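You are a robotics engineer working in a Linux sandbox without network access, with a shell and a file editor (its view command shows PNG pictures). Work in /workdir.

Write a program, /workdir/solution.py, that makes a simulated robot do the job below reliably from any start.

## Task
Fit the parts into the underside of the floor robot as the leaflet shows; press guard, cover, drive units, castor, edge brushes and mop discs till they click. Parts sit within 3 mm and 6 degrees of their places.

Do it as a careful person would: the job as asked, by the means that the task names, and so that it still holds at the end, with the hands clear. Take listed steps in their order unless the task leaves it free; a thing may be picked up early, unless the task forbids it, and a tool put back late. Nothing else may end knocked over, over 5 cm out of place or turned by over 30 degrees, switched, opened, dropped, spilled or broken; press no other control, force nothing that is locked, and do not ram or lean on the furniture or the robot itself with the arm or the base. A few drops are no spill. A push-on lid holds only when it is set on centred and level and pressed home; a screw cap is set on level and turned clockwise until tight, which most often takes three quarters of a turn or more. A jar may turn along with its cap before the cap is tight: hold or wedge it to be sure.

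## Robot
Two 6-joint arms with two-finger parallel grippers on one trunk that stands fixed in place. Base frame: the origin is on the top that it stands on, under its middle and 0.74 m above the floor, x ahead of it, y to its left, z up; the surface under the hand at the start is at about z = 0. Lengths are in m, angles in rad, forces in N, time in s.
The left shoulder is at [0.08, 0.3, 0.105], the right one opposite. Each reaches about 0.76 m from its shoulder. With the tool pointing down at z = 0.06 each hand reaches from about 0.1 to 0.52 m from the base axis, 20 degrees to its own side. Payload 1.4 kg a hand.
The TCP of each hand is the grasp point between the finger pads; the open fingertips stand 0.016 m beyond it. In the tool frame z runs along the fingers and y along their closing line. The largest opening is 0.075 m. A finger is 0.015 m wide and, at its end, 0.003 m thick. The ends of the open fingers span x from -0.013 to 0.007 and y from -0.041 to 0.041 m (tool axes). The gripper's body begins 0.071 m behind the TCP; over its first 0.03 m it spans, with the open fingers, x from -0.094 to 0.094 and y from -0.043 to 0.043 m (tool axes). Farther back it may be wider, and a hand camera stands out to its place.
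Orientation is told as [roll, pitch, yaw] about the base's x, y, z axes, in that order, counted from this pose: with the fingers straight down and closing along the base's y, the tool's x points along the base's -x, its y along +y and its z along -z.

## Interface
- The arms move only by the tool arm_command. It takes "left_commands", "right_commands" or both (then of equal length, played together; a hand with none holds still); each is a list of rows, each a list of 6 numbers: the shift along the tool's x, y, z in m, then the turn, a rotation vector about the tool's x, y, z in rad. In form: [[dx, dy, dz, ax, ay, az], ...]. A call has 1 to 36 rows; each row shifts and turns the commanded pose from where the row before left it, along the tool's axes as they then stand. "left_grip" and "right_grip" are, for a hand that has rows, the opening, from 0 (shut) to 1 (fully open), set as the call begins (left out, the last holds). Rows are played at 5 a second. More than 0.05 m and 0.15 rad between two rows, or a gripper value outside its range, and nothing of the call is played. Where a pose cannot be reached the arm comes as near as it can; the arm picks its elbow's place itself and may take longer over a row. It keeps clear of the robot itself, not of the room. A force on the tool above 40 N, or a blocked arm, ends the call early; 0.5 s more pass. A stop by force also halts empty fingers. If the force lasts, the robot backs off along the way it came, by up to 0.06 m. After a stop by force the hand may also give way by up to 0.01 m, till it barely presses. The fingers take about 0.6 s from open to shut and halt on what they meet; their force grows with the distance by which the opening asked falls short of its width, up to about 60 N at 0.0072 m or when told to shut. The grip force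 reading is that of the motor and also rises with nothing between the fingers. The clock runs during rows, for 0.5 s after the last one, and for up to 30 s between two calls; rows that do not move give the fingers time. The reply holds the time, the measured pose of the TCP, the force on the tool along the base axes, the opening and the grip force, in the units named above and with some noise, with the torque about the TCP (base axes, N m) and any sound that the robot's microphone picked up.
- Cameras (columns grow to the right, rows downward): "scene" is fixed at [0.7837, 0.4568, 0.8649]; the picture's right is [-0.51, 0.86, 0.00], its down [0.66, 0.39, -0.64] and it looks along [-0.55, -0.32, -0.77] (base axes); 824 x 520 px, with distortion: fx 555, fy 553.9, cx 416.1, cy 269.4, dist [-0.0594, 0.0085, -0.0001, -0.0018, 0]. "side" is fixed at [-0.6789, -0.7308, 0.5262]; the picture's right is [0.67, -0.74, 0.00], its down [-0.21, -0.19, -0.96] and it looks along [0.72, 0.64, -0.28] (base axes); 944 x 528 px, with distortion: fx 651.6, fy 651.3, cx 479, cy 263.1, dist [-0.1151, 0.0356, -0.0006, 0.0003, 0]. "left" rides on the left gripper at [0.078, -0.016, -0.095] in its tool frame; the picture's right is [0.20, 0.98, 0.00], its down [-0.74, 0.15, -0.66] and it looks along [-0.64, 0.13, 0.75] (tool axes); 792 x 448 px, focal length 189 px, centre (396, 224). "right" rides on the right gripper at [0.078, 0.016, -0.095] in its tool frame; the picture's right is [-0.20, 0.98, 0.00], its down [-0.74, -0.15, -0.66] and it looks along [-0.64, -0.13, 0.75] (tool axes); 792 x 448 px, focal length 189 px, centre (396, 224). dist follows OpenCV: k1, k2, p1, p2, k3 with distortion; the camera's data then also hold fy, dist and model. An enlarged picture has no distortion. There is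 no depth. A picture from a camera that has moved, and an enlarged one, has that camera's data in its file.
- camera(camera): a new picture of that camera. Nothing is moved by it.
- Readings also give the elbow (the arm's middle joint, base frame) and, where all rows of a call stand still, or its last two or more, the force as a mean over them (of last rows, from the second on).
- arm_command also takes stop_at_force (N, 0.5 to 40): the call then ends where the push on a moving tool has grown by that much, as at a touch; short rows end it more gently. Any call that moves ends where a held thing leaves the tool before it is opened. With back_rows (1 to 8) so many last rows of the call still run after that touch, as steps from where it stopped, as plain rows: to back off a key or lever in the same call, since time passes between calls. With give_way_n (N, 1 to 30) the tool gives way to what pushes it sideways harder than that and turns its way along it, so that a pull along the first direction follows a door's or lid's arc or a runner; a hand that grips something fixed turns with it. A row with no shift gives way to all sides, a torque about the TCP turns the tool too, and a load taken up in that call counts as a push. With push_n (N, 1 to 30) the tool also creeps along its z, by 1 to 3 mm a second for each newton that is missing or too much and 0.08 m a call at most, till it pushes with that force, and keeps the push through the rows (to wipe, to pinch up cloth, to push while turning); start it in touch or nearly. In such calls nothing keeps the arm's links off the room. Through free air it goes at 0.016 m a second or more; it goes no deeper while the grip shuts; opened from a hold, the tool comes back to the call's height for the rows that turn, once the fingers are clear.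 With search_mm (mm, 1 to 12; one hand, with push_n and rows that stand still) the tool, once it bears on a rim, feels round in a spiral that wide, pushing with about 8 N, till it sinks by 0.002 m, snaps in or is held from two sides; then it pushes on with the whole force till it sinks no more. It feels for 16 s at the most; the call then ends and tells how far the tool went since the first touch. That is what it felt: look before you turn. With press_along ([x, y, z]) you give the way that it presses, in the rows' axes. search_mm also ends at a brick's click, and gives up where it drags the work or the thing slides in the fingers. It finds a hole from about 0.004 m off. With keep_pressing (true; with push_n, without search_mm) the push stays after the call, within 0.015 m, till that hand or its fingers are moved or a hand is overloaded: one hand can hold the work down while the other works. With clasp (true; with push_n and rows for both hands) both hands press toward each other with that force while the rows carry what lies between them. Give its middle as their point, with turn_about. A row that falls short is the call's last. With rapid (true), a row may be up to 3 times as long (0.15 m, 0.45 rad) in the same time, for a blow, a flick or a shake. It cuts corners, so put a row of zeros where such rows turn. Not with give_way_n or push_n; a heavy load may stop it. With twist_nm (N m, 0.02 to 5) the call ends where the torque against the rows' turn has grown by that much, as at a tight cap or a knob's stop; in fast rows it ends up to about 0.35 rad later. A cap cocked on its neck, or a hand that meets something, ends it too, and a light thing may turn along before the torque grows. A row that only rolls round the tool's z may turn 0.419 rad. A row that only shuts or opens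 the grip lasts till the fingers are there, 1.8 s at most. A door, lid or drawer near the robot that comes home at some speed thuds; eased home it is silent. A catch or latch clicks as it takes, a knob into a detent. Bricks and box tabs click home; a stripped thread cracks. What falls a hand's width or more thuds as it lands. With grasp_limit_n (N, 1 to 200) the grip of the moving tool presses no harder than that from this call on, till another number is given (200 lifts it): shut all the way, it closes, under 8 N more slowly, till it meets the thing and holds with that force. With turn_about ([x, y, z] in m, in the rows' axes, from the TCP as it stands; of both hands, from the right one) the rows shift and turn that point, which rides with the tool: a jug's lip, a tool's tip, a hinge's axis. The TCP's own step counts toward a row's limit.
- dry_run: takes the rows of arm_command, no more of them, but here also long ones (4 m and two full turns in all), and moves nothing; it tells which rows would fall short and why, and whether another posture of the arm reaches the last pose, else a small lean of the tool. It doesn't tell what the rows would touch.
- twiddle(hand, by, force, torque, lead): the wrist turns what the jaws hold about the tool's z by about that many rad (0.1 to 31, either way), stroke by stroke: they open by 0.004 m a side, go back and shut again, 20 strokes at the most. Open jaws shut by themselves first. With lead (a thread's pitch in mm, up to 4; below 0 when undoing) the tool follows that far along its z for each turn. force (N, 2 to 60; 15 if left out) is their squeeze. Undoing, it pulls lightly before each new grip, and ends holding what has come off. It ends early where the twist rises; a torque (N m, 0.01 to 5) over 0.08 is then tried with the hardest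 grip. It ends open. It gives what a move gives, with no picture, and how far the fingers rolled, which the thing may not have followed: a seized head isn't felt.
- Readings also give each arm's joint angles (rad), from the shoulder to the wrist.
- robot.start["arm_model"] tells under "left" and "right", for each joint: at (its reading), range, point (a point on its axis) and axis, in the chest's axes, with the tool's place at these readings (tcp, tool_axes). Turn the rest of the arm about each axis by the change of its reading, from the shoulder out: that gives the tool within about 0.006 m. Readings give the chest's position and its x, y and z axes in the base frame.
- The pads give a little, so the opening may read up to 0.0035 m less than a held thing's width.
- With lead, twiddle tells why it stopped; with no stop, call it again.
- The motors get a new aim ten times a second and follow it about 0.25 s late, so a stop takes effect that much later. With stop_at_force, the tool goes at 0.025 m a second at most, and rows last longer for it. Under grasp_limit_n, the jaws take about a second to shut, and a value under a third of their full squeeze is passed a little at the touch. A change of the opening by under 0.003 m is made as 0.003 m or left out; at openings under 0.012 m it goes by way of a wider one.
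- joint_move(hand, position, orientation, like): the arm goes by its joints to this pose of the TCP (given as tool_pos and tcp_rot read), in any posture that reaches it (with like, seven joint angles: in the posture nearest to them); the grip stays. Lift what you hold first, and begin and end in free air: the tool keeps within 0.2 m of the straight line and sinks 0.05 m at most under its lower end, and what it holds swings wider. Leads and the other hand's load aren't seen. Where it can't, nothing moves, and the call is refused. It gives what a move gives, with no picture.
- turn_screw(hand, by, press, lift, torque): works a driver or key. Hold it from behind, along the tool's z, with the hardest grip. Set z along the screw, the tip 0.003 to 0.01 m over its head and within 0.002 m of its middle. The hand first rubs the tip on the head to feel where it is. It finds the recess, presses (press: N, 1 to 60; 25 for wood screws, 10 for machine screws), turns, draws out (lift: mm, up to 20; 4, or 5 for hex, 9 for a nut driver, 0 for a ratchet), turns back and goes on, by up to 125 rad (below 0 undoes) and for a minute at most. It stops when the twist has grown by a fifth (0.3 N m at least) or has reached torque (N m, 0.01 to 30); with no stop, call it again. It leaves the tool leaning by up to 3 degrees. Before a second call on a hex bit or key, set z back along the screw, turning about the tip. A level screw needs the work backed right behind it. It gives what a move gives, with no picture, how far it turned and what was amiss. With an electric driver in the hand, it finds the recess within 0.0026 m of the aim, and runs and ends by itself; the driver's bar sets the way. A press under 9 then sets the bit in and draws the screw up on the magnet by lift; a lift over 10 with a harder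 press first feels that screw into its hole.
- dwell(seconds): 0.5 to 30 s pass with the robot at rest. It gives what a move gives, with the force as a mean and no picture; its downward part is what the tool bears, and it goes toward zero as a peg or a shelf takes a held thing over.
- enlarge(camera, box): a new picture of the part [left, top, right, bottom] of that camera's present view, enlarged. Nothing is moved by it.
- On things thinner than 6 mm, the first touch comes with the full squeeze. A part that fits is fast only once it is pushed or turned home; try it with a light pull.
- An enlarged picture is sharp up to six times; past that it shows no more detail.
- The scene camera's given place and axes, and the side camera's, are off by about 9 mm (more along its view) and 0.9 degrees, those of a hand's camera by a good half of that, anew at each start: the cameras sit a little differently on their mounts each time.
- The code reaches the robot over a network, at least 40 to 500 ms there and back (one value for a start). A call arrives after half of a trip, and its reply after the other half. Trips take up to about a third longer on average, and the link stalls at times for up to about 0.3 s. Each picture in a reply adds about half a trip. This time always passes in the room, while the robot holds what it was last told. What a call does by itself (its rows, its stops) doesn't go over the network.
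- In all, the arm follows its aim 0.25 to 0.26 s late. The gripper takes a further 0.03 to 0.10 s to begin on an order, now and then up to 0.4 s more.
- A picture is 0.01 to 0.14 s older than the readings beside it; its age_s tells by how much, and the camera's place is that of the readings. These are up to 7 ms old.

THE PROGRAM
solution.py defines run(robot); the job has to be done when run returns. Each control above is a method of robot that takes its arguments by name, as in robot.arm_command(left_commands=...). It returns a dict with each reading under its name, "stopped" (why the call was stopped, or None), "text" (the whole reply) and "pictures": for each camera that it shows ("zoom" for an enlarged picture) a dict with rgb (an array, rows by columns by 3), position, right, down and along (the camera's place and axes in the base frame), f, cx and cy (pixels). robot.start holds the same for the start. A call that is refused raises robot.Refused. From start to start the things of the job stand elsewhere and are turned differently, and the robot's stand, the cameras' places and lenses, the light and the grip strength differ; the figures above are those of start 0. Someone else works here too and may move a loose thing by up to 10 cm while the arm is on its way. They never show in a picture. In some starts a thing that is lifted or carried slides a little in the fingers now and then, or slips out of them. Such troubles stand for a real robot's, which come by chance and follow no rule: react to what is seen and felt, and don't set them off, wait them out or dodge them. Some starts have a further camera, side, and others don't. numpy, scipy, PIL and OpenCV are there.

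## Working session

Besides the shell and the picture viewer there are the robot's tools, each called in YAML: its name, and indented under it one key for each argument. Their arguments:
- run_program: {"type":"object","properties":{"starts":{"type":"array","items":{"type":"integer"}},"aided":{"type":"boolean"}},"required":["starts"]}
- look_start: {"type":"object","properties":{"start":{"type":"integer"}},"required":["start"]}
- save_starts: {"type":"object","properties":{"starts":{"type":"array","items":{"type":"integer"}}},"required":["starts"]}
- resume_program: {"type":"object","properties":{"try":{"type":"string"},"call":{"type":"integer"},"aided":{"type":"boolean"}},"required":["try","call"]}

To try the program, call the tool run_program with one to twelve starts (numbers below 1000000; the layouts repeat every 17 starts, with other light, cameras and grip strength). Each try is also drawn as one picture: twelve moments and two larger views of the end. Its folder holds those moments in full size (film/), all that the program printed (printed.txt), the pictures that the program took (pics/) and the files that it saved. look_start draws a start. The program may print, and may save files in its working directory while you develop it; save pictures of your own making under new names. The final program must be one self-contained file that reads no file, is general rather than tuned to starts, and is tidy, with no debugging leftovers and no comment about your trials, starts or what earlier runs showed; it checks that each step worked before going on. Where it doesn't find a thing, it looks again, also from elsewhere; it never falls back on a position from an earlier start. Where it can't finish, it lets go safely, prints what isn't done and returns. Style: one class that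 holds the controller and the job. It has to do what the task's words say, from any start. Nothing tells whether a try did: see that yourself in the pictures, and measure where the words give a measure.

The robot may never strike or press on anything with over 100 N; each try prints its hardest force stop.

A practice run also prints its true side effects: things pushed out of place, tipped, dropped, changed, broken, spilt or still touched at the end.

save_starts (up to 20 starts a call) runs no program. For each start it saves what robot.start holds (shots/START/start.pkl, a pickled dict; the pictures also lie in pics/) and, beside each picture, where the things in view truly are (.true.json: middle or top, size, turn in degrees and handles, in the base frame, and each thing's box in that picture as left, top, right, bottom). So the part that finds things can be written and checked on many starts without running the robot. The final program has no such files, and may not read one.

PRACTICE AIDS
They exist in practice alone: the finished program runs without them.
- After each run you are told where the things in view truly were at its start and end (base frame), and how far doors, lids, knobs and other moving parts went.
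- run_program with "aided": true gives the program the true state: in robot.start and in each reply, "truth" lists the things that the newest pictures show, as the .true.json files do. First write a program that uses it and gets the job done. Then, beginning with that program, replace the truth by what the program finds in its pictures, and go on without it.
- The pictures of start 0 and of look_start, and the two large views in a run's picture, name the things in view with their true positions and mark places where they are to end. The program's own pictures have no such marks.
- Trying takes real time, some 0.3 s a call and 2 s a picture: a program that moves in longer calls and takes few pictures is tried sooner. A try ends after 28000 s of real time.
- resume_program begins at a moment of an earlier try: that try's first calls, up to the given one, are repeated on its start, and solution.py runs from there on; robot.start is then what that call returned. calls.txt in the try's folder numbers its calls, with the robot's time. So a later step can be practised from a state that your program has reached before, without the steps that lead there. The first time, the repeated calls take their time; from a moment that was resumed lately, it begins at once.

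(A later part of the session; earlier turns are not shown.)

```bash
cd /workdir/dev; cat src/d_vision.py src/e_arm.py
```

```text
# ---------------------------------------------------------------- pictures

# Log red/green, log blue/green and log brightness of each paint, less those of the green board.
PAINT_MEANS = np.array([(0, 0, 0), (0.85, -0.5, -0.1), (-0.52, 0.78, -0.3), (-0.15, 0.44, 0.15),
                        (0.14, 0.17, 0.0), (0.17, 0.16, -0.35), (0.18, 0.15, -0.8), (0.19, 0.12, 0.55),
                        (0, 0, -0.1), (0.27, 0.03, 0.5), (0.11, 0.14, 0.05)], np.float32)
PAINT_SIGMAS = np.array([(99, 99, 99), (0.14, 0.22, 0.5), (0.18, 0.16, 0.5), (0.09, 0.07, 0.35),
                         (0.05, 0.045, 0.42), (0.05, 0.05, 0.28), (0.05, 0.05, 0.38), (0.035, 0.035, 0.35),
                         (0.035, 0.035, 0.35), (0.05, 0.05, 0.35), (0.04, 0.05, 0.22)], np.float32)
TINT_AXES = np.array([(1, 0, 1 / 3), (-1, -1, 1 / 3), (0, 1, 1 / 3)], np.float32)


def tint(colours):
    return np.log(colours.astype(np.float32) + 8) @ TINT_AXES


def likeness(tints, paints):
    return (1 + np.sum(((tints - PAINT_MEANS[paints]) / PAINT_SIGMAS[paints]) ** 2, -1) / 12) ** -3


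def board_tint(pictures):
    """The tint of the green board in one camera's pictures, or None if it does not show."""
    tints = np.concatenate([tint(cv2.blur(p["rgb"], (5, 5))[::4, ::4]).reshape(-1, 3) for p in pictures])
    green = tints[(tints[:, 0] + tints[:, 1] < -0.24) & (tints[:, :2] < -0.02).all(1)]
    return np.median(green, 0) if len(green) > 200 else None


def camera_pose(picture):
    axes = np.stack([picture["right"], picture["down"], picture["along"]], 1)
    return pose(Rotation.from_matrix(axes).as_matrix(), picture["position"])


def make_view(picture, place, blockers=(), balance=None):
    """A picture taken from place. blockers: (hulls, pose) pairs that stand in front of things."""
    return Record(image=cv2.GaussianBlur(picture["rgb"], (0, 0), 0.7), pose=place, f=picture["f"],
                  middle=np.array([picture["cx"], picture["cy"]]) - 0.5, blockers=list(blockers),
                  balance=balance, tints=None, distances=None)


def pixels(view, local):
    """Pixels of points in the camera's axes, and which of them lie in the picture."""
    spots = local[..., :2] / np.maximum(local[..., 2:], 0.01) * view.f + view.middle
    height, width = view.image.shape[:2]
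    inside = (spots > 3).all(-1) & (spots[..., 0] < width - 4) & (spots[..., 1] < height - 4)
    return spots, inside & (local[..., 2] > 0.02)


def blocked(view, points):
    out = np.zeros(len(points), bool)
    for hulls, place in view.blockers:
        out |= hidden(points, view.pose[:3, 3], hulls, place)
    return out


def visible_edges(model, place, view, most=400):
    edges = outline(model, carry(inverse(place), view.pose[:3, 3]))
    world = carry(place, edges.points)
    keep = np.flatnonzero(pixels(view, carry(inverse(view.pose), world))[1])
    keep = keep[~blocked(view, world[keep])]
    keep = keep[np.linspace(0, len(keep) - 1, min(most, len(keep))).astype(int)]
    return Record(**{key: value[keep] for key, value in vars(edges).items()})


def edge_lines(view, relative, edges):
    """Edge points in the camera's axes, their pixels and their normals in the picture."""
    local = carry(relative, edges.points)
    way = edges.tangents @ np.swapaxes(relative[..., :3, :3], -1, -2)
    way = unit(way[..., :2] * local[..., 2:] - local[..., :2] * way[..., 2:])
    return local, pixels(view, local)[0], way[..., ::-1] * [-1, 1]


def edge_candidates(view, spots, normals, edges, reach):
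    """Offsets and strengths of the brightness steps along each edge point's normal."""
    steps = np.arange(-reach - 3, reach + 4)
    line = spots[:, None] + steps[:, None] * normals[:, None]
    aside = (normals[:, ::-1] * [1.5, -1.5])[:, None]
    profile = sum(cv2.remap(view.image, (line + k * aside).astype(np.float32), None, cv2.INTER_LINEAR,
                            borderMode=cv2.BORDER_REPLICATE).astype(np.float32) for k in (-1, 0, 1)) / 3
    change = profile[:, 3:-1] - profile[:, 1:-3]
    size = norm(change)
    before, here, after = size[:, :-2], size[:, 1:-1], size[:, 2:]
    strength = here / (norm(profile[:, 3:-3]) + 25)
    peak = (here >= before) & (here > after) & (strength > 0.04)
    peak &= change[:, 1:-1].sum(2) * edges.step[:, None] >= 0
    offsets = steps[3:-3] + 0.5 * (before - after) / np.minimum(before - 2 * here + after, -1e-6)
    strength = np.where(peak, np.minimum(strength / 0.2, 1.0), 0.0)
    if view.balance is not None:
        for side, colours in enumerate((profile[:, :-6], profile[:, 6:])):
            strength *= 0.2 + 0.8 * likeness(tint(colours) - view.balance, edges.paints[:, side, None])
    return np.where(peak, offsets, 0.0), strength


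def match_edges(view, place, edges, blur, pivot):
    """For each edge point: how far its edge is off (pixels), how sure, and the Jacobian."""
    relative = inverse(view.pose) @ place
    local, spots, normals = edge_lines(view, relative, edges)
    offsets, strength = edge_candidates(view, spots, normals, edges, int(2.5 * blur + 2))
    chance = strength * np.exp(-0.5 * (offsets / blur) ** 2)
    rows, best = np.arange(len(spots)), chance.argmax(1)
    slope = np.c_[normals, -np.sum(normals * local[:, :2], 1) / local[:, 2]] * view.f / local[:, 2:]
    slope = slope @ view.pose[:3, :3].T
    lever = (edges.points - pivot) @ place[:3, :3].T
    return offsets[rows, best], chance[rows, best] / (chance.sum(1) + 0.1), np.c_[slope, cross(lever, slope)]


def refine(model, place, views, prior, blurs=(4, 3, 2, 1.5, 1, 1), anchor=None):
    """Fits the model's edges to the views. prior: information about the step from anchor."""
    anchor = place if anchor is None else anchor
    found = Record(pose=place, support=0.0, count=0, information=prior)
    for stage, blur in enumerate(blurs):
        if stage % 3 == 0:
            seen = [(view, edges) for view in views
                    for edges in [visible_edges(model, found.pose, view)] if len(edges.points) > 5]
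        if not seen:
            break
        weights = np.concatenate([edges.weight for _, edges in seen])
        for _ in range(2):
            offset, sure, jacobian = map(np.concatenate, zip(*(
                match_edges(view, found.pose, edges, blur, model.centre) for view, edges in seen)))
            scaled = jacobian.T * (sure * weights / (2.0 * blur ** 2))
            information = scaled @ jacobian + prior
            step = np.linalg.solve(information, scaled @ offset + prior @ gap(found.pose, anchor, model.centre))
            found = Record(pose=nudge(found.pose, step, model.centre), count=len(sure),
                           support=np.average(sure, weights=weights), information=information)
    return found


def view_tints(view):
    if view.tints is None:
        view.tints = tint(cv2.GaussianBlur(view.image, (0, 0), 1.2)) - view.balance
    return view.tints


def edge_distances(view):
    """For eight directions, each pixel's distance to the nearest edge that faces that way."""
    if view.distances is None:
        smooth = cv2.GaussianBlur(np.log(view.image.astype(np.float32) + 20), (0, 0), 0.9)
        dx, dy = cv2.Sobel(smooth, -1, 1, 0), cv2.Sobel(smooth, -1, 0, 1)
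        xx, yy, xy = (np.einsum("ijk,ijk->ij", a, b) for a, b in ((dx, dx), (dy, dy), (dx, dy)))
        angle, size = 0.5 * np.arctan2(2 * xy, xx - yy), 1000 * np.sqrt(np.hypot(xx - yy, 2 * xy))
        thin = cv2.Canny(*((size * f(angle)).astype(np.int16) for f in (np.cos, np.sin)), 170, 300, L2gradient=True)
        sector = np.where(thin > 0, np.floor(angle * 8 / np.pi).astype(np.int8) % 8, -1)
        view.distances = np.stack([np.minimum(cv2.distanceTransform(
            ((sector != k) & (sector != (k - 1) % 8)).astype(np.uint8), cv2.DIST_L2, 3) * 3, 255).astype(np.uint8)
            for k in range(8)])
    return view.distances


def visible_skin(model, place, view, most=80):
    eye = carry(inverse(place), view.pose[:3, 3])
    keep = np.flatnonzero(np.sum(unit(eye - model.skin) * model.skin_normals, 1) > 0.2)
    keep = keep[np.linspace(0, len(keep) - 1, min(most, len(keep))).astype(int)]
    keep = keep[~hidden(model.skin[keep], eye, model.hulls) & ~blocked(view, carry(place, model.skin[keep]))]
    return model.skin[keep], model.skin_paints[keep]


def rate(model, middle, poses, views, blur):
    """How well colours and edges (within blur, in m) bear out poses that lie around middle."""
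    colour, edge = np.zeros((2, len(poses))), np.zeros((2, len(poses)))
    for view in views:
        relative = (inverse(view.pose) @ poses).astype(np.float32)
        points, paints = visible_skin(model, middle, view)
        spots, inside = pixels(view, carry(relative, points))
        x, y = np.moveaxis(np.rint(spots * inside[..., None]).astype(int), -1, 0)
        colour += (likeness(view_tints(view)[y, x], paints) * inside).sum(1), inside.sum(1)
        edges = visible_edges(model, middle, view, 120)
        local, spots, normals = edge_lines(view, relative, edges)
        inside = pixels(view, local)[1]
        x, y = np.moveaxis(np.rint(spots * inside[..., None]).astype(int), -1, 0)
        sector = np.rint(np.arctan2(normals[..., 1], normals[..., 0]) * 8 / np.pi).astype(int) % 8
        off = edge_distances(view)[sector, y, x] / 3 / (1 + blur * view.f / np.maximum(local[..., 2], 0.02))
        edge += (np.exp(-0.5 * off ** 2) * inside) @ edges.weight, inside @ edges.weight
    return [total / (0.7 * count + 0.3 * count.max() + 4) for total, count in (colour, edge)]


def anneal(model, start, covariance, views, rounds=6, count=160):
    """The best pose that a shrinking random search around start comes upon, and its rating."""
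    random = np.random.default_rng(0)
    scale = np.r_[1, 1, 1, [0.6 * model.radius] * 3]
    precision = np.linalg.inv(covariance)
    mean, spread_now = np.zeros(6), covariance
    for _ in range(rounds):
        steps = mean + np.vstack([np.zeros(6), random.multivariate_normal(np.zeros(6), spread_now, count)])
        blur = max(0.3 * norm(np.sqrt(np.diag(spread_now)) * scale), 0.7 * MM)
        poses = nudge(start, steps, model.centre)
        score = np.mean(rate(model, poses[0], poses, views, blur), 0)
        order = np.argsort(0.003 * np.sum(steps @ precision * steps, 1) - score)[:count // 12]
        mean = np.average(steps[order], 0, np.arange(len(order), 0, -1) ** 2)
        spread_now = 0.7 * np.cov(steps[order].T) + 0.15 * spread_now
    return Record(pose=poses[order[0]], score=score[order[0]])


def locate(model, start, covariance, views, coarse=True):
    """Search, then edge fit. quality is the product of the colour and edge ratings."""
    guess = anneal(model, start, covariance, views).pose if coarse else start
    found = refine(model, guess, views, np.linalg.inv(covariance), (6, 4, 3, 2, 1.5, 1, 1), start)
    found.colour, found.edge = (float(r[0]) for r in rate(model, found.pose, found.pose[None], views, 0.4 * MM))
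    found.quality = np.sqrt(found.colour) * found.edge
    return found


# ---------------------------------------------------------------- arms

JOINT_LIMITS = np.array([[-2.583, -1.535, 0.035, -1.535, 0.035, -2.059],
                         [3.019, 2.059, 3.054, 1.535, 3.106, 2.059]])
WRIST = np.array([-0.044, 0.0, -0.1663])
UPPER_ARM, FOREARM, KINK = 0.264, np.hypot(0.245, 0.06), np.arctan2(0.06, 0.245)
ERROR_SIGMAS = np.r_[0.04, 0.02, 0.02, 0.04, 0.04, 0.04,    # joint zeros
                     0.03, 0.03, 0.012,                     # place of the shoulder
                     [0.004] * 3, [0.007] * 3,              # camera mount
                     [0.008] * 3]                           # sag of the three pitch joints


def links(side, q):
    """Poses of the six links and of the tool, for one or many sets of joint angles."""
    offsets = [(0.06, 0.3 * side, 0), (0.02, 0, 0.105), (0, 0, UPPER_ARM), (-0.06, 0, 0.245), (0, 0, 0.074), (0, 0, 0)]
    axes = [-side * Z_AXIS, Y_AXIS, Y_AXIS, Y_AXIS, -side * X_AXIS, Y_AXIS]
    frames, frame = [], np.eye(4)
    for angle, offset, axis in zip(np.moveaxis(q, -1, 0), offsets, axes):
        frame = frame @ shift(*offset) @ spin(angle, axis)
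        frames.append(frame)
    return frames + [frame @ spin(side * np.pi / 2, X_AXIS) @ shift(*-WRIST)]


def joint_angles(side, tools):
    """Elbow-up joint angles for tool poses, and how far they are from any limit (rad)."""
    x, y, z = np.moveaxis(carry(tools, WRIST) - [0.06, 0.3 * side, 0.105], -1, 0)
    heading = np.arctan2(y, x)
    local = spin(-heading)[..., :3, :3] @ tools[..., :3, :3]
    yaw = np.arccos(np.clip(-side * local[..., 1, 2], -1, 1))
    pitch = np.arctan2(local[..., 0, 2], local[..., 2, 2]) % (2 * np.pi)
    normal = np.stack([np.cos(pitch), 0 * pitch, -np.sin(pitch)], -1)
    roll = np.arctan2(side * np.sum(normal * local[..., 1], -1), np.sum(normal * local[..., 0], -1))
    out, up = np.hypot(x, y) - 0.02 - 0.074 * np.sin(pitch), z - 0.074 * np.cos(pitch)
    stretch = (out ** 2 + up ** 2 - UPPER_ARM ** 2 - FOREARM ** 2) / (2 * UPPER_ARM * FOREARM)
    bend = np.arccos(np.clip(stretch, -1, 1))
    shoulder = np.arctan2(out, up) - np.arctan2(FOREARM * np.sin(bend), UPPER_ARM + FOREARM * np.cos(bend))
    q = np.stack([-side * heading, shoulder, bend + KINK, pitch - shoulder - bend - KINK, yaw, roll], -1)
    slack = np.minimum(q - JOINT_LIMITS[0], JOINT_LIMITS[1] - q).min(-1)
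    return q, np.minimum(slack, np.minimum((bend - 0.35) / 3, np.sin(yaw) - 0.3))


def bending(q, errors):
    """How far the true joint angles are from the read ones."""
    fore = q[..., 1] + q[..., 2] - KINK
    levers = np.stack([np.sin(q[..., 1]), np.sin(fore), np.sin(fore + KINK + q[..., 3])], -1)
    torques = np.cumsum(levers[..., ::-1] * [0.3, 0.5, 0.7], -1)[..., ::-1]
    return errors[:6] + np.insert(torques * errors[15:], [0, 3, 3], 0.0, axis=-1)


def true_links(arm, q, errors=None):
    errors = arm.errors if errors is None else errors
    return [shift(*errors[6:9]) @ frame for frame in links(arm.side, q + bending(q, errors))]


def true_tool(arm, q):
    return true_links(arm, q)[-1]


def mount(arm, errors=None):
    """The camera's pose in the tool's axes."""
    errors = arm.errors if errors is None else errors
    return nudge(arm.given_mount, errors[9:15])


def true_camera(arm, q, errors=None):
    return true_links(arm, q, errors)[-1] @ mount(arm, errors)


def solve(arm, tools):
    """The joint readings at which the tool truly has these poses, and their slack."""
    bent, slack = joint_angles(arm.side, shift(*-arm.errors[6:9]) @ tools)
    q = bent - bending(bent - bending(bent, arm.errors), arm.errors)
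    return q, np.minimum(slack, np.minimum(q - JOINT_LIMITS[0], JOINT_LIMITS[1] - q).min(-1))


def jacobian(side, q):
    frames = links(side, q + np.vstack([np.zeros(6), 1e-6 * np.eye(6)]))[-1]
    return gap(frames[0], frames[1:]).T / 1e-6


def camera_jacobian(arm, q, point):
    """How a point that is fixed to the camera moves and turns with the arm's errors."""
    camera = true_camera(arm, q)
    pivot = carry(inverse(camera), point)
    return np.stack([gap(camera, true_camera(arm, q, arm.errors + step), pivot) / 1e-6
                     for step in 1e-6 * np.eye(len(arm.errors))], 1)


def calibrate(arm):
    """Fits the arm's errors to the camera poses that its pictures gave."""
    readings = np.array([s.q for s in arm.sightings])
    cameras = np.array([s.camera for s in arm.sightings])
    weights = np.array([s.weight for s in arm.sightings])

    def misfit(errors):
        steps = (weights @ gap(cameras, true_camera(arm, readings, errors))[..., None])[..., 0]
        return np.r_[(steps / (1 + (norm(steps)[:, None] / 4) ** 2) ** 0.25).ravel(), errors / ERROR_SIGMAS]

    best = least_squares(misfit, arm.errors, x_scale=ERROR_SIGMAS)
    arm.errors, arm.covariance = best.x, np.linalg.inv(best.jac.T @ best.jac)


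def rows_through(start, poses):
    """Rows for arm_command that lead from start through the poses."""
    steps = inverse(np.concatenate([[start], poses[:-1]])) @ poses
    return np.c_[steps[:, :3, 3], rotvec(steps[:, :3, :3])]


# ---------------------------------------------------------------- room for the arms

def bulk(length, width, low, high, x=0.0, y=0.0, rounded=0.0):
    """An obstacle (in mm): a box whose upright edges may be rounded."""
    return Record(pose=shift(x * MM, y * MM, (low + high) / 2 * MM), rounded=rounded * MM,
                  half=np.array([length, width, high - low]) * MM / 2)


def drum(radius, low, high, x=0.0, y=0.0):
    return bulk(2 * radius, 2 * radius, low, high, x, y, radius)


def placed(bulks, place):
    return [Record(pose=place @ b.pose, half=b.half, rounded=b.rounded) for b in bulks]


def distance(points, body):
    local = np.abs((points - body.pose[:3, 3]) @ body.pose[:3, :3]) - body.half
    flat = local[:, :2] + body.rounded
    outside = np.c_[norm(np.maximum(flat, 0)) + np.minimum(flat.max(1), 0) - body.rounded, local[:, 2]]
    return norm(np.maximum(outside, 0)) + np.minimum(outside.max(1), 0)


def clearances(centres, radii, bulks, enough=0.03):
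    """For each ball, the gap to the table or the nearest obstacle, up to what is enough."""
    points, radii = centres.reshape(-1, 3), np.broadcast_to(radii, centres.shape[:-1]).ravel()
    gaps = np.minimum(points[:, 2] - radii, enough)
    x, y, z = np.ascontiguousarray(points.T)
    reach = radii + enough
    for body in bulks:
        middle, size = body.pose[:3, 3], np.abs(body.pose[:3, :3]) @ body.half
        near = np.flatnonzero(z - reach < middle[2] + size[2])
        for along, axis in ((y, 1), (x, 0)):
            near = near[np.abs(along[near] - middle[axis]) < size[axis] + reach[near]]
        gaps[near] = np.minimum(gaps[near], distance(points[near], body) - radii[near])
    return gaps.reshape(centres.shape[:-1])


def finger_balls():
    """Balls (x, y, z, radius) that fill a finger whose inner face is y = 0."""
    balls = []
    for z, count in ((14.5, 3), (10, 3), (4, 3), (-3, 3), (-11, 4), (-21, 4), (-33, 4), (-47, 4), (-58, 4)):
        radius = np.interp(z, [-50, -12, 16], [12.5, 4, 1.4])
        back = np.interp(z, [-60, -38, -10, 12, 16], [-88, -50, -26, -7, -5.5])
        balls += [(x, radius, z, radius) for x in np.linspace(back + radius, 5.5 - radius, count)]
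    return np.array(balls) * MM


FINGER_BALLS = finger_balls()
PALM_BALLS = MM * np.array(
    [(x, y, -93, 22) for x in (-72, -44, -16) for y in (-21, 21)]
    + [(x, y, -77, 6) for x in (-88, 0) for y in (-40, 0, 40)]
    + [(-44, 0, -128, 35), (-44, 0, -166, 38), (15, 0, -135, 12), (45, 0, -122, 14)])
LINK_BALLS = {1: [(0, 0, z, 42) for z in (190, 264)], 2: [(-60, 0, z, 38) for z in (40, 110, 180, 245)],
              3: [(-40, 0, 74, 45)]}


def arm_balls(arm, q, opening, load=()):
    """Centres and radii of balls that fill the arm; the fingers come first, then the load."""
    frames = true_links(arm, q)
    finger = FINGER_BALLS + [0, opening / 2, 0, 0]
    hand = np.vstack([finger, finger * [1, -1, 1, 1], np.reshape(load, (-1, 4)), PALM_BALLS,
                      np.r_[arm.given_mount[:3, 3] + [3 * MM, 0, -5 * MM], 19 * MM]])
    groups = [(frames[-1], hand)] + [(frames[k], np.array(balls) * MM) for k, balls in LINK_BALLS.items()]
    return (np.concatenate([carry(frame, balls[:, :3]) for frame, balls in groups], -2),
            np.concatenate([balls[:, 3] for _, balls in groups]))
```

```bash
cd /workdir/dev; cat src/f_parts.py src/g_control.py
```

```text
# ---------------------------------------------------------------- the parts and how they are held

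LYING = spin(np.pi / 2, X_AXIS)
PINCH = 10 * MM


def grips(width, height, leans, across=Y_AXIS, seats=True, flips=(0,)):
    """Tool poses in a part's axes that pinch it at a height, leaning about the closing line."""
    out = []
    for lean, flip in product(np.radians(leans), flips):
        upright = spin(flip + np.arctan2(-across[0], across[1])) @ pose(TOOL_DOWN)
        rise = max(0.0, 6 * np.cos(lean) + 5.5 * abs(np.sin(lean)) - 6) if abs(lean) < 0.6 else 0.0
        out.append(Record(pose=shift(z=(height + rise) * MM) @ upright @ spin(lean, Y_AXIS) @ shift(z=-PINCH),
                          width=width * MM, lean=lean, seats=seats))
    return out


def part_kind(name, model, bulks, holds, seats, mouth, turns=2, clicks=False, lying=None, span=5):
    """seats: (x, y, z) of the part's foot on the deck. mouth: the height over the deck at which it enters.

    turns: how many ways round it fits.
    lying: the turn that lays it on its side. span: the opening of the fingertips that press on its top.
    """
    ways = np.array(list(product((-1.0, 0.0, 1.0), (-1.0, 0.0, 1.0), (-1.0, 1.0))))
    rims = np.c_[unit(ways[:, :2]), ways[:, 2]]
    corners = np.concatenate([carry(b.pose, b.half * (rims if b.rounded else ways)) for b in bulks])
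    return Record(name=name, model=model, bulks=bulks, grips=holds, corners=corners,
                  seats=[shift(*np.multiply(seat, MM)) for seat in seats], mouth=(mouth - seats[0][2]) * MM, turns=turns,
                  clicks=clicks, lying=lying, span=span * MM, round=turns > 2,
                  height=model.high[2],
                  release=max(0.0, 2 * MM - seats[0][2] * MM - carry(holds[0].pose, [0, 0, 16 * MM])[2]))


def part_kinds():
    """The kinds of parts in the order of the leaflet."""
    slight = (0, 10, -10, 20, -20, 30, -30)
    steep = [sign * lean for lean in (40, 45, 50, 70, 90, 110) for sign in (1, -1)]
    pair = (1, -1)
    return [
        part_kind("brush roller", roller_shape(), [bulk(148, 33, 0, 31)], grips(31, 16.5, slight, flips=(0, np.pi)),
                  [(0, -2, -14)], 0, turns=1),
        part_kind("roller guard", frame_shape((164.1, 48.45), (123.3, 35), 12.9, GREY, 0.0), [bulk(164, 49, 0, 13)],
                  grips(49, 9.5, slight), [(0, -2, 0)], 8, clicks=True, span=39),
        part_kind("battery", shape(block(70.7, 36.7, 0, 31.8, NAVY, bevel=1.0)), [bulk(71, 37, 0, 32)],
                  grips(37, 21, slight), [(0, 68, -24)], 0, span=15),
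        part_kind("battery cover", shape(block(79.8, 45.85, 0, 11.8, SLATE, bevel=0.5)), [bulk(80, 46, 0, 12)],
                  grips(46, 9, slight), [(0, 68, 0)], 8, clicks=True, span=20),
        part_kind("drive unit", drive_shape(), [bulk(29, 71, 0, 34), bulk(18, 44, 34, 53)],
                  grips(29, 22, slight, X_AXIS) + grips(71, 21, steep, seats=False),
                  [(108 * side, -4, -24) for side in pair], 0, clicks=True, lying=ALONG_X),
        part_kind("castor", castor_shape(), [drum(14.5, 0, 46)],
                  grips(29, 22, slight, X_AXIS) + grips(29, 22, steep, X_AXIS, seats=False),
                  [(0, 116, -24)], 0, turns=24, clicks=True, lying=LYING),
        part_kind("dust box", frame_shape((65.7, 51.7), (60.95, 46.75), 33.6, CLEAR, 0.2, CLEAR), [bulk(66, 52, 0, 34)],
                  grips(52, 23, slight), [(0, -80, -24)], 0, span=46.5),
        part_kind("filter", frame_shape((58.7, 44.6), (51.8, 37.3), 18.5, ORANGE, 1.1, WHITE), [bulk(59, 45, 0, 19)],
                  grips(45, 15, slight), [(0, -80, 0)], 10, span=38),
        part_kind("edge brush", brush_shape(), [drum(12, 0, 22), drum(36, 0, 6)], grips(24, 16, slight),
                  [(84 * side, 83, 0) for side in pair], 10.5, turns=24, clicks=True),
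        part_kind("mop disc", mop_shape(), [drum(28.5, 0, 21)], grips(57, 13, slight),
                  [(69 * side, -82, 0) for side in pair], 10, turns=24, clicks=True)]


DECK_BULKS = [drum(140, -62, 0)] + [drum(r, 0, 12, side * x, y) for side in (1, -1)
                                    for r, x, y in ((8, 69, -82), (5, 84, 83))]
STAND_BULKS = [drum(55, 0, 80), drum(40, 0, 900)] + [
    body for y in (300, -300) for body in (drum(55, 0, 140, 65, y), bulk(100, 220, 0, 22, 60, y))]


def spins(kind):
    return spin(np.arange(kind.turns) * 2 * np.pi / kind.turns)


def yaw_of(place):
    return np.arctan2(place[1, 0], place[0, 0])


def level(place, height):
    """The same place and yaw, lying flat at a height."""
    return shift(place[0, 3], place[1, 3], height) @ spin(yaw_of(place))


def tilt_of(place):
    return np.arccos(np.clip(place[..., 2, 2], -1, 1))


def raised(poses, height):
    return shift(z=height) @ poses


def upward(tool):
    """The direction nearest to straight up in which open fingers slide off what is between them."""
    return unit(Z_AXIS - tool[2, 1] * tool[:3, 1])


def cheapest_carries(costs, goals, most=4):
    """The holds (arm, place, way round, grip), two a carry, that lead from place 0 to a goal."""
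    ways, best = costs.argmin(2), costs.min(2)
    remaining = [np.full(best.shape[1], np.inf)]
    remaining[0][goals] = 0.0
    for _ in range(most):
        onward = (best + remaining[-1][:, None]).min(1, keepdims=True)
        remaining.append(np.minimum(remaining[-1], (best + onward + 1.0).min((0, 2))))
    total, holds, place = remaining.pop()[0], [], 0
    while np.isfinite(total) and place not in goals:
        onward = best + remaining.pop()[:, None]
        arm, grip = np.unravel_index((best[:, place] + onward.min(1)).argmin(), best[:, place].shape)
        target = onward[arm, :, grip].argmin()
        holds += [(arm, k, ways[arm, k, grip], grip) for k in (place, target)]
        place = target
    return total, holds


# ---------------------------------------------------------------- the controller and the job

FRICTION = np.array([5.0, 13.0, 17.0, 11.0, 13.0, 12.0]) * 1e-3
STIFFNESS = np.array([80.0, 80.0, 80.0, 10.0, 10.0, 10.0])
FULL_OPENING = 75 * MM
SQUEEZE = 45.0
HOVER = 45 * MM
FINGERTIPS = np.array([(-6, 0, 16), (6, 0, 16)]) * MM
PRESSES = (8, 12, 16, 20, 24, 28, 32, 36)
SEEN = 0.3


class Assembler:
    """Drives both arms and fits the parts. A step that fails raises RuntimeError."""

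    def __init__(self, robot):
        self.robot = robot
        self.given = robot.start["pictures"]
        self.kinds = part_kinds()
        self.deck_model = deck_shape()
        self.deck = self.board = self.leaflet = None
        self.parts = []
        self.clicked = False
        self.random = np.random.default_rng(1)
        self.arms = [self.make_arm(name, side) for name, side in (("left", 1.0), ("right", -1.0))]

    # -------------------------------------------------------- moving

    def make_arm(self, name, side):
        start = self.robot.start
        arm = Record(name=name, side=side, errors=np.zeros(len(ERROR_SIGMAS)), covariance=np.diag(ERROR_SIGMAS ** 2),
                     sightings=[], balance=None, part=None, held=None, adrift=True)
        self.read(arm, start)
        arm.aim = arm.q
        arm.given_mount = inverse(links(side, arm.q)[-1]) @ camera_pose(start["pictures"][name])
        arm.rest = np.array([-0.85, -0.55, 1.75, 1.2, np.pi / 2, 0.0])
        q = self.random.uniform([-1.7, -0.9, 0.6, -0.2, 0.7, -1.9], [1.7, 1.2, 2.5, 1.45, 2.45, 1.9], (12000, 6))
        tools = links(side, q)[-1]
        arm.postures = q[(tools[:, 2, 2] < -0.55) & (tools[:, 2, 3] > 0.1) & (tools[:, 2, 3] < 0.3)]
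        return arm

    def read(self, arm, reply):
        turn = Rotation.from_euler("xyz", reply[arm.name + "_tcp_rot"]).as_matrix()
        arm.q = joint_angles(arm.side, pose(turn @ TOOL_DOWN, reply[arm.name + "_tool_pos"]))[0]
        arm.opening = reply[arm.name + "_opening"]
        arm.push = reply[arm.name + "_wrist_force"][2]
        self.listen(reply)

    def listen(self, reply):
        heard = reply["text"].lower().partition("heard:")[2]
        self.clicked |= "snap" in heard or "click" in heard

    def play(self, arm, aims, opening=None, **options):
        """Commands the joints through the aims, one a row. False if the arm was stopped."""
        aims = np.clip(np.atleast_2d(aims), *JOINT_LIMITS)
        if opening is not None:
            options[arm.name + "_grip"] = float(np.clip(opening / FULL_OPENING, 0, 1))
        while True:
            steps = np.diff(np.vstack([arm.aim, aims]), axis=0)
            rows = rows_through(links(arm.side, arm.aim)[-1], links(arm.side, aims)[-1])
            long = np.flatnonzero((norm(rows[:, :3]) > 0.048) | (norm(rows[:, 3:]) > 0.145))
            if not len(long):
                break
            aims = np.insert(aims, long, aims[long] - steps[long] / 2, axis=0)
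        for first in range(0, len(rows), 36):
            reply = self.robot.arm_command(**{arm.name + "_commands": rows[first:first + 36].tolist()}, **options)
            self.read(arm, reply)
            arm.aim = aims[:first + 36][-1]
            if reply["stopped"] or "push_n" in options:
                arm.aim, arm.adrift = arm.q, True
                return not reply["stopped"]
        return True

    def anchor(self, arm):
        """Makes the commanded pose known again after a call that changed it by itself."""
        tool = links(arm.side, arm.q)[-1]
        angles = Rotation.from_matrix(tool[:3, :3] @ TOOL_DOWN).as_euler("xyz")
        try:
            reply = self.robot.joint_move(hand=arm.name, position=tool[:3, 3].tolist(), orientation=angles.tolist(),
                                          like=np.insert(arm.q, 2, 0.0).tolist())
        except self.robot.Refused:
            return
        arm.aim, arm.adrift = arm.q, bool(reply["stopped"])
        self.read(arm, reply)

    def set_grip(self, arm, opening, **options):
        self.play(arm, np.tile(arm.aim, (4, 1)), opening, **options)

    def glide(self, arm, tool, step=6 * MM, **options):
        """Moves in a straight line, each joint's aim leading it by its friction."""
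        start = true_tool(arm, arm.q)
        way = gap(start, tool)
        count = int(max(norm(way[:3]) / step, norm(way[3:]) / (8 * step))) + 2
        shares = np.sin(np.arange(count + 1) / count * np.pi / 2) ** 2
        path = solve(arm, nudge(start, np.outer(shares, way)))[0]
        rates = np.diff(path, axis=0) / np.diff(shares)[:, None]
        aims = path[1:] + FRICTION * np.sign(rates) * (np.abs(rates) > 0.002)
        return self.play(arm, np.vstack([aims, aims[-1]]), **options)

    def settle(self, arm, tool, tolerance=0.9 * MM, tries=5, pivot=np.zeros(3)):
        """Works off what is left of a move with those joints that are worth breaking loose."""
        subsets = np.array(list(product((0.0, 1.0), repeat=6)))
        weights = np.r_[1, 1, 0.7, 0.08, 0.08, 0.08]
        for attempt in range(tries + 1):
            now = true_tool(arm, arm.q)
            miss = gap(now, tool, pivot) * weights
            if norm(miss) < tolerance or attempt == tries:
                break
            effect = gap(now, true_tool(arm, arm.q + 1e-6 * np.eye(6)), pivot).T * weights[:, None] / 1e-6
            moves = (np.linalg.pinv(effect * subsets[:, None]) @ miss) * subsets
            scatter = np.maximum(0.0015, 0.005 - np.abs(moves)) * subsets * norm(effect.T)
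            move = moves[np.argmin(norm(miss - moves @ effect.T) ** 2 + norm(scatter) ** 2)]
            if not move.any():
                break
            way, lead = np.sign(move), arm.aim - arm.q
            aim = arm.q + np.where(way != 0, move + way * np.clip(lead * way, FRICTION, 2 * FRICTION + 0.01), 0.6 * lead)
            self.play(arm, [(arm.aim + aim) / 2, aim, aim])
        return norm(miss)

    def reach(self, arm, tool, **options):
        self.glide(arm, tool)
        return self.settle(arm, tool, **options)

    def lift(self, arm, height=HOVER):
        tool = true_tool(arm, arm.q)
        self.glide(arm, shift(*height * upward(tool)) @ tool)

    def levers(self, arm, point):
        """How a point of the tool rises with each joint."""
        return gap(true_tool(arm, arm.q), true_tool(arm, arm.q + 1e-6 * np.eye(6)), point)[:, 2] / 1e-6

    def dip(self, arm, depth, point):
        """Sinks a little by the shoulder alone, which hardly moves the tool sideways."""
        turns = np.linspace(0, -depth / self.levers(arm, point)[1], 5) + FRICTION[1]
        self.play(arm, (arm.q + arm.aim) / 2 * (np.arange(6) != 1) + np.outer(arm.q[1] + turns, np.arange(6) == 1))

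    def bear_down(self, arm, point, forces, until):
        """Presses straight down with a point of the tool, by growing forces, until a condition holds."""
        base, levers = arm.q, self.levers(arm, point)
        for force in forces:
            if until():
                break
            aim = base - levers * force / STIFFNESS - FRICTION * np.tanh(levers / 0.03)
            if not self.play(arm, [(arm.aim + aim) / 2, aim, aim]) or arm.push > 36:
                break
        self.play(arm, np.linspace(arm.aim, arm.q, 4)[1:])
        return until()

    # -------------------------------------------------------- keeping clear

    def obstacles(self, arm=None, without=None):
        bulks = list(STAND_BULKS)
        if self.deck is not None:
            bulks += placed(DECK_BULKS, self.deck) + placed([bulk(780, 320, 0, 12)], self.board)
            bulks += placed([bulk(430, 200, -130, 0, y=95)], self.leaflet @ spin(np.radians(66), X_AXIS) @ shift(y=0.05))
            bulks += placed([bulk(430, 120, -130, 0, y=55)], self.leaflet @ spin(np.radians(66), X_AXIS))
        for part in self.parts:
            if part is not without and part.pose is not None:
                bulks += placed(part.kind.bulks, part.pose)
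        for other in self.arms if arm else ():
            if other is not arm:
                centres, radii = arm_balls(other, other.q, other.opening)
                large = radii > 12 * MM
                bulks += [placed([drum(r + 10, -r - 10, r + 10)], shift(*c))[0] for c, r in zip(centres[large], radii[large] / MM)]
        return bulks

    def room(self, arm, q, bulks):
        """The least gap between the arm, with what it holds, and anything else."""
        load = () if arm.part is None else np.pad(carry(arm.held, arm.part.kind.corners), ((0, 0), (0, 1)))
        return clearances(*arm_balls(arm, q, arm.opening, load), bulks).min(-1)

    def route(self, arm, goal):
        """Joint angles to pass through on a free way to goal."""
        bulks = self.obstacles(arm, arm.part)
        ends = np.array([arm.q, goal])
        tools = true_tool(arm, ends)
        allowed = self.room(arm, ends, bulks) - 3 * MM
        lifts = [np.clip(solve(arm, raised(tools, height))[0], *(JOINT_LIMITS + [[0.05], [-0.05]]))
                 for height in (0.03, 0.07, 0.12)]
        high = arm.postures[links(arm.side, arm.postures)[-1][:, 2, 3] > 0.2]
        detours = high[np.argsort(norm(high - ends[0]) + norm(high - ends[1]))[:40:5]]
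        nodes = np.vstack([ends, *lifts, detours])
        paths = [[0, *up, *over, *down, 1] for up in ([], [2], [4], [6]) for down in ([], [3], [5], [7])
                 for over in [[]] + [[k] for k in range(8, len(nodes))]]
        paths.sort(key=lambda path: norm(np.diff(nodes[path], axis=0) * [2, 2, 2, 1, 1, 0.5]).sum() + 0.1 * len(path))
        margins = {}

        def margin(a, b):
            if (a, b) not in margins:
                q = np.linspace(nodes[a], nodes[b], 4 + int(norm(nodes[b] - nodes[a]) / 0.05))
                away = norm(true_tool(arm, q)[:, None, :3, 3] - tools[:, :3, 3])
                needed = np.minimum((allowed + 0.25 * away).min(1), 24 * MM)
                margins[a, b] = (self.room(arm, q, bulks) - needed).min()
            return margins[a, b]

        for shortfall in (0, 6 * MM, 12 * MM):
            for path in paths:
                if all(margin(a, b) >= -shortfall for a, b in zip(path, path[1:])):
                    return nodes[path[1:]]
        raise RuntimeError(f"the {arm.name} arm has no free way")

    def travel(self, arm, goal, opening=None):
        """Goes by a free way to these joint angles."""
        for node in self.route(arm, goal):
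            steps = gap(*(links(arm.side, np.linspace(arm.q, node, 9)[part])[-1] for part in (slice(8), slice(1, 9))))
            count = int(8 * max(norm(steps[:, :3]).max() / 0.028, norm(steps[:, 3:]).max() / 0.085)) + 2
            shares = np.sin(np.arange(1, count + 1) / count * np.pi / 2) ** 2
            lead = 0.8 * FRICTION * np.tanh((node - arm.q) / 0.01)
            if not self.play(arm, np.vstack([arm.q + np.outer(shares, node - arm.q) + lead, node + lead])):
                raise RuntimeError(f"the {arm.name} arm was stopped on its way")
            if arm.adrift and self.room(arm, arm.q, self.obstacles(arm, arm.part)) > 20 * MM:
                self.anchor(arm)
        if opening is not None and abs(opening - arm.opening) > 2 * MM:
            self.set_grip(arm, opening)

    def take_over(self, arm):
        """Sends the other arm out of the way."""
        for other in self.arms:
            if other is not arm and norm(other.q - other.rest) > 0.15:
                self.travel(other, other.rest)
```

```bash
cd /workdir/dev; cat src/h_look.py src/j_plan.py
```

```text
    # -------------------------------------------------------- looking

    def enlarge(self, camera, given, place, points):
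        """An enlarged picture of what a camera at place, with the given data, shows of the points."""
        local = carry(inverse(place), points)
        spots = local[:, :2] / np.maximum(local[:, 2:], 0.02) * given["f"] + [given["cx"], given["cy"]]
        size = np.array(given["rgb"].shape[1::-1], float)
        low, high = np.clip(spots.min(0), 0, size), np.clip(spots.max(0), 0, size)
        extent = size * np.clip(((high - low) / size).max(), 0.18, 1.0)
        corner = np.clip((low + high - extent) / 2, 0, size - extent)
        box = np.r_[corner, corner + extent].round().astype(int).tolist()
        reply = self.robot.enlarge(camera=camera, box=box)
        self.listen(reply)
        return reply["pictures"]["zoom"]

    def look(self, arm, points):
        """The hand camera's view of the points."""
        picture = self.enlarge(arm.name, self.given[arm.name], true_camera(arm, arm.q), points)
        if arm.balance is None:
            arm.balance = board_tint([picture, self.given[arm.name]])
        if arm.balance is None:
            raise RuntimeError(f"the {arm.name} camera does not show the board")
        hand = (hand_shape(arm.opening).hulls, true_tool(arm, arm.q))
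        return make_view(picture, true_camera(arm, arm.q), [hand], arm.balance)

    def covered(self, view, without=None):
        """The same view with the known parts, but for one, as things that block the sight."""
        parts = [(p.kind.model.hulls, p.pose) for p in self.parts if p is not without and p.pose is not None]
        return Record(**{**vars(view), "blockers": view.blockers + parts})

    def viewpoints(self, arm, points, best_distance, count=1, unlike=(), shares=0.6):
        """Free postures, unlike each other and those given, from which the camera sees the points."""
        q = arm.postures
        tools = true_tool(arm, q)
        cameras = tools @ mount(arm)
        local = carry(inverse(cameras), points)
        slopes = local[..., :2] / np.maximum(local[..., 2:], 0.01)
        seen = (np.abs(slopes[..., 0]) < 1.5) & (np.abs(slopes[..., 1]) < 1.1)
        in_tool = carry(inverse(tools), points)
        seen &= ~hidden(in_tool.reshape(-1, 3), mount(arm)[:3, 3], hand_shape(arm.opening).hulls).reshape(seen.shape)
        sight = cameras[:, :3, 3] - points.mean(0)
        cost = (4 * (1 - seen.mean(1)) + 2 * np.abs(np.log(norm(sight) / best_distance))
                + 2.5 * (1 - unit(sight)[:, 2]) + 0.3 * norm(slopes.mean(1)))
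        order = np.argsort(cost)[:400]
        order = order[seen[order].mean(1) >= shares]
        order = order[self.room(arm, q[order], self.obstacles(arm)) > 28 * MM]
        chosen, taken = [], list(unlike)
        while len(chosen) < count and len(order):
            alike = sum(np.exp(-(norm((q[order] - other) * [2, 2, 2, 1.5, 1.5, 0.7]) / 1.2) ** 2) for other in taken)
            best = order[np.argmin(cost[order] + 2 * alike)]
            chosen.append(q[best])
            taken.append(q[best])
            order = order[order != best]
        return chosen

    # -------------------------------------------------------- the floor robot and the arms' errors

    def search_deck(self, view, spots, covariance):
        """The floor robot's pose in a view, tried at the spots and at every yaw."""
        model = self.deck_model
        poses = pose(position=spots)
        poses = poses[np.argsort(-rate(model, shift(*spots.mean(0)), poses, [view], 0.01)[0])[:1]]
        middle = anneal(shape(dict(corners=model.corners, skin=model.skin, skin_normals=model.skin_normals,
                                   skin_paints=model.skin_paints), wire(circle(136))), poses[0], covariance, [view], 4).pose
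        turned = middle @ spin(np.radians(np.arange(0, 360, 4)))
        scores = np.array([rate(model, place, place[None], [view], 3 * MM)[1][0] for place in turned])
        peaks = np.flatnonzero((scores >= np.roll(scores, 1)) & (scores >= np.roll(scores, -1)))
        return max((locate(model, turned[k], covariance, [view]) for k in peaks[np.argsort(-scores[peaks])[:3]]),
                   key=lambda found: found.quality)

    def find_floor_robot(self):
        """Finds the floor robot, its board and the leaflet with the fixed cameras."""
        area = np.array([(x, y, DECK_HEIGHT) for x in np.arange(0.2, 0.56, 0.01) for y in np.arange(-0.4, 0.41, 0.01)])
        spread_of_camera = np.diag([0.012, 0.012, 0.012, 0.02, 0.02, 0.05]) ** 2
        for camera in [name for name in ("scene", "side") if name in self.given] * 2:
            given = self.given[camera]
            place = camera_pose(given)
            picture = self.enlarge(camera, given, place, carry(shift(0.35), oblong(0.5, 1.3)))
            balance = board_tint([picture])
            if balance is None:
                continue
            wide = make_view(picture, place, balance=balance)
            scores = rate(self.deck_model, shift(*area.mean(0)), pose(position=area), [wide], 0.01)[0]
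            spot = area[scores.argmax()]
            close = make_view(self.enlarge(camera, given, place, spot + circle(0.2)), place, balance=balance)
            found = self.search_deck(close, spot + np.mgrid[-3:4, -3:4, 0:1].reshape(3, -1).T * 0.01, spread_of_camera)
            if found.quality > 0.25:
                self.deck = level(found.pose, DECK_HEIGHT)
                wide.pose = self.deck @ inverse(found.pose) @ wide.pose
                return self.find_board(wide)
        raise RuntimeError("the floor robot was not found")

    def find_board(self, view):
        model = board_shape()
        view.blockers.append((self.deck_model.hulls, self.deck))
        turned = shift(*self.deck[:2, 3]) @ spin(np.radians(np.arange(0, 180, 3)))
        start = turned[rate(model, turned[30], turned, [view], 0.01)[0].argmax()]
        self.board = level(locate(model, start, np.diag([0.02, 0.02, 0.001, 0.003, 0.003, 0.05]) ** 2, [view]).pose, 0)
        if self.board[0, 1] < 0:
            self.board = self.board @ spin(np.pi)
        self.leaflet = self.board @ shift(y=0.172)

    def sight_deck(self, arm):
        """Looks at the floor robot and, if it is made out, learns the arm's errors from that."""
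        jacobian = camera_jacobian(arm, arm.q, carry(self.deck, self.deck_model.centre))
        covariance = 2 * jacobian @ arm.covariance @ jacobian.T + np.diag([1.5 * MM] * 3 + [0.006] * 3) ** 2
        margin = 2 * np.sqrt(np.trace(covariance[:3, :3]))
        view = self.look(arm, carry(self.deck, circle(0.145 + margin)))
        found = locate(self.deck_model, self.deck, covariance, [view])
        if found.quality < 0.5 and margin > 0.02:
            spots = self.deck[:3, 3] + np.mgrid[-6:7, -6:7, 0:1].reshape(3, -1).T * 0.01
            found = self.search_deck(view, spots, covariance)
        if found.quality < 0.45 or found.count < 120:
            return False
        camera = self.deck @ inverse(found.pose) @ view.pose
        lever = np.eye(6)
        lever[:3, 3:] = cross(camera[:3, 3] - carry(self.deck, self.deck_model.centre), np.eye(3))
        lever[:3, 3:] = -lever[:3, 3:].T
        scatter = lever @ np.linalg.inv(found.information) @ lever.T * 4 + np.diag([0.6 * MM] * 3 + [0.0025] * 3) ** 2
        arm.sightings.append(Record(q=arm.q, camera=camera, weight=np.linalg.cholesky(np.linalg.inv(scatter)).T))
        calibrate(arm)
        return True

    def learn_arm(self, arm, wanted=9):
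        self.take_over(arm)
        points = carry(self.deck, np.vstack([circle(0.12, sides=12), circle(0.06, sides=6)]))
        tried = []
        while len(arm.sightings) < wanted and len(tried) < 2 * wanted:
            for q in self.viewpoints(arm, points, 0.25, unlike=tried):
                self.travel(arm, q, FULL_OPENING)
                self.sight_deck(arm)
            tried.append(arm.q)
        if len(arm.sightings) < 4:
            raise RuntimeError(f"the {arm.name} camera does not make out the floor robot")

    def prepare(self):
        for arm in self.arms:
            self.anchor(arm)
            self.play(arm, arm.q + np.outer(np.linspace(0.25, 1, 4), [0, -0.25, 0.1, -0.1, 0, 0]))
            self.travel(arm, arm.rest)
        self.find_floor_robot()
        for arm in self.arms:
            self.learn_arm(arm)

    # -------------------------------------------------------- planning

    def stands(self, part):
        """Free level places where the part can be set down to be taken anew."""
        kind = part.kind
        yaws = spin(np.arange(0, 2 * np.pi / kind.turns - 0.01, np.pi / 9))
        stances = list(yaws)
        if kind.lying is not None and tilt_of(part.pose) > 0.8:
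            stances += list(spin(np.arange(0, 2 * np.pi, np.pi / 6)) @ kind.lying)
        stances = np.array([shift(*-carry(s, kind.model.centre)[:2], -carry(s, kind.corners)[:, 2].min()) @ s
                            for s in stances])
        spots = np.array([(x, y, 0) for x in np.arange(0.12, 0.49, 0.03) for y in np.arange(-0.48, 0.49, 0.04)])
        places = (pose(position=spots)[:, None] @ stances).reshape(-1, 4, 4)
        corners = carry(places, kind.corners)
        beyond = (np.abs(carry(inverse(self.board), corners)[..., :2]) - [0.39, 0.16]).max(-1)
        on_board = beyond.max(1) < -8 * MM
        places[on_board, 2, 3] += BOARD_HEIGHT
        places = places[on_board | (beyond.min(1) > 15 * MM)]
        things = [b for b in self.obstacles(without=part) if b.half[0] < 0.3]
        corners = carry(places, np.vstack([kind.corners, (kind.corners + kind.model.centre) / 2]))
        corners[..., 2] = 20 * MM
        return places[clearances(corners, 0.0, things).min(1) >= 20 * MM]

    def hold_costs(self, arm, kind, places, spare):
        """Tool poses and their costs by place, way round and grip; infinite where out of reach."""
        tools = places[:, None, None] @ spins(kind)[:, None] @ np.array([g.pose for g in kind.grips])
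        costs = np.full(tools.shape[:-2], np.inf)
        likely = (tools[..., 2, 2] < -0.5) & (norm(carry(tools, WRIST) - [0.06, 0.3 * arm.side, 0.105]) < 0.61)
        slack = np.minimum(*(solve(arm, raised(tools[likely], height))[1] for height in (0, HOVER)))
        slack -= spare[np.nonzero(likely)[0]]
        lean = np.arccos(-np.clip(tools[likely][:, 2, 2], -1, 1))
        costs[likely] = np.where(slack > 0, 1.2 * lean ** 2 + 0.4 * np.exp(-np.abs(slack) / 0.06), np.inf)
        return tools, costs

    def hand_room(self, arm, tool, opening, bulks):
        """How much room is to spare around the hand at a tool pose and on its way up from there."""
        q = solve(arm, pose(position=np.outer([0, 0.4, 1], HOVER * upward(tool))) @ tool)[0]
        centres, radii = arm_balls(arm, q, opening)
        needed = np.where(np.arange(len(radii)) < 2 * len(FINGER_BALLS), 1.0 * MM, 6 * MM)
        return (clearances(centres, radii, bulks) - needed).min()

    def plan(self, part, seats):
        """The first of the fewest, easiest carries that bring the part to one of the seats."""
        kind, bulks = part.kind, self.obstacles(without=part)
        for staged in (False, True):
            ends = [raised(self.deck @ seat, kind.release) for seat in seats]
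            places = np.array([part.pose, *ends, *(self.stands(part) if staged else ())])
            seat_rows = np.arange(1, 1 + len(seats))
            spare = np.where(np.arange(len(places)) > len(seats), 0.08, 0.03)
            tools, costs = map(np.array, zip(*(self.hold_costs(arm, kind, places, spare) for arm in self.arms)))
            costs[:, seat_rows] *= np.where([g.seats for g in kind.grips], 1.5, np.inf)
            checked = set()
            for _ in range(400):
                total, holds = cheapest_carries(costs, seat_rows)
                fresh = [hold for hold in holds if hold not in checked]
                if not fresh:
                    break
                for hold in fresh:
                    checked.add(hold)
                    widths = [kind.grips[hold[3]].width + extra for extra in ((0, 6 * MM) if hold[1] in seat_rows else (0, 12 * MM))]
                    room = min(self.hand_room(self.arms[hold[0]], tools[hold], min(width, FULL_OPENING), bulks) for width in widths)
                    costs[hold] += np.inf if room < -2 * MM else 0.3 * max(0.0, 1.0 - room / MM)
            if holds and not fresh and (staged or total < 2.2):
                take, put = holds[:2]
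                seat = seats[put[1] - 1] if put[1] in seat_rows else None
                return Record(part=part, arm=self.arms[take[0]], grip=kind.grips[take[3]], seat=seat, total=total,
                              opening=min(kind.grips[take[3]].width + 16 * MM, FULL_OPENING),
                              start=part.pose @ spins(kind)[take[2]], way=spins(kind)[put[2]], stand=places[put[1]])
        raise RuntimeError(f"no arm can bring the {kind.name} to its place")

    def best_move(self, parts, seats):
        moves = []
        for part in parts:
            with suppress(RuntimeError):
                moves.append(self.plan(part, seats))
        if not moves:
            raise RuntimeError(f"no arm can bring the {parts[0].kind.name} to its place")
        return min(moves, key=lambda move: move.total)

    def plan_press(self, part, seat):
        """The arm, its tool pose on the deck and the point of the tool that press on a part's top."""
        kind, options = part.kind, []
        turns = (seat @ spins(kind)[:, None] @ np.array([g.pose for g in kind.grips if g.seats])).reshape(-1, 4, 4)
        tips = np.outer(np.tanh(-turns[:, 2, 0] / 0.1), [5 * MM, 0, 0]) + [0, 0, 16 * MM]
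        tools = pose(turns[:, :3, :3], carry(seat, [0, 0, kind.height])) @ pose(position=-tips)
        for arm in self.arms:
            slack = np.minimum(*(solve(arm, raised(self.deck @ tools, height))[1] for height in (0, HOVER)))
            costs = np.arccos(np.clip(-tools[:, 2, 2], -1, 1)) + np.exp(-slack / 0.08) + 0.2 * (norm(arm.q - arm.rest) < 0.15)
            options += [(cost, arm, tool, tip) for cost, tool, tip, spare in zip(costs, tools, tips, slack) if spare > 0.02]
        bulks = self.obstacles(without=part)
        for _, arm, tool, tip in sorted(options, key=lambda option: option[0]):
            if self.hand_room(arm, self.deck @ tool, kind.span, bulks) > -2 * MM:
                return arm, tool, tip
        raise RuntimeError(f"no arm can press on the {kind.name}")
```

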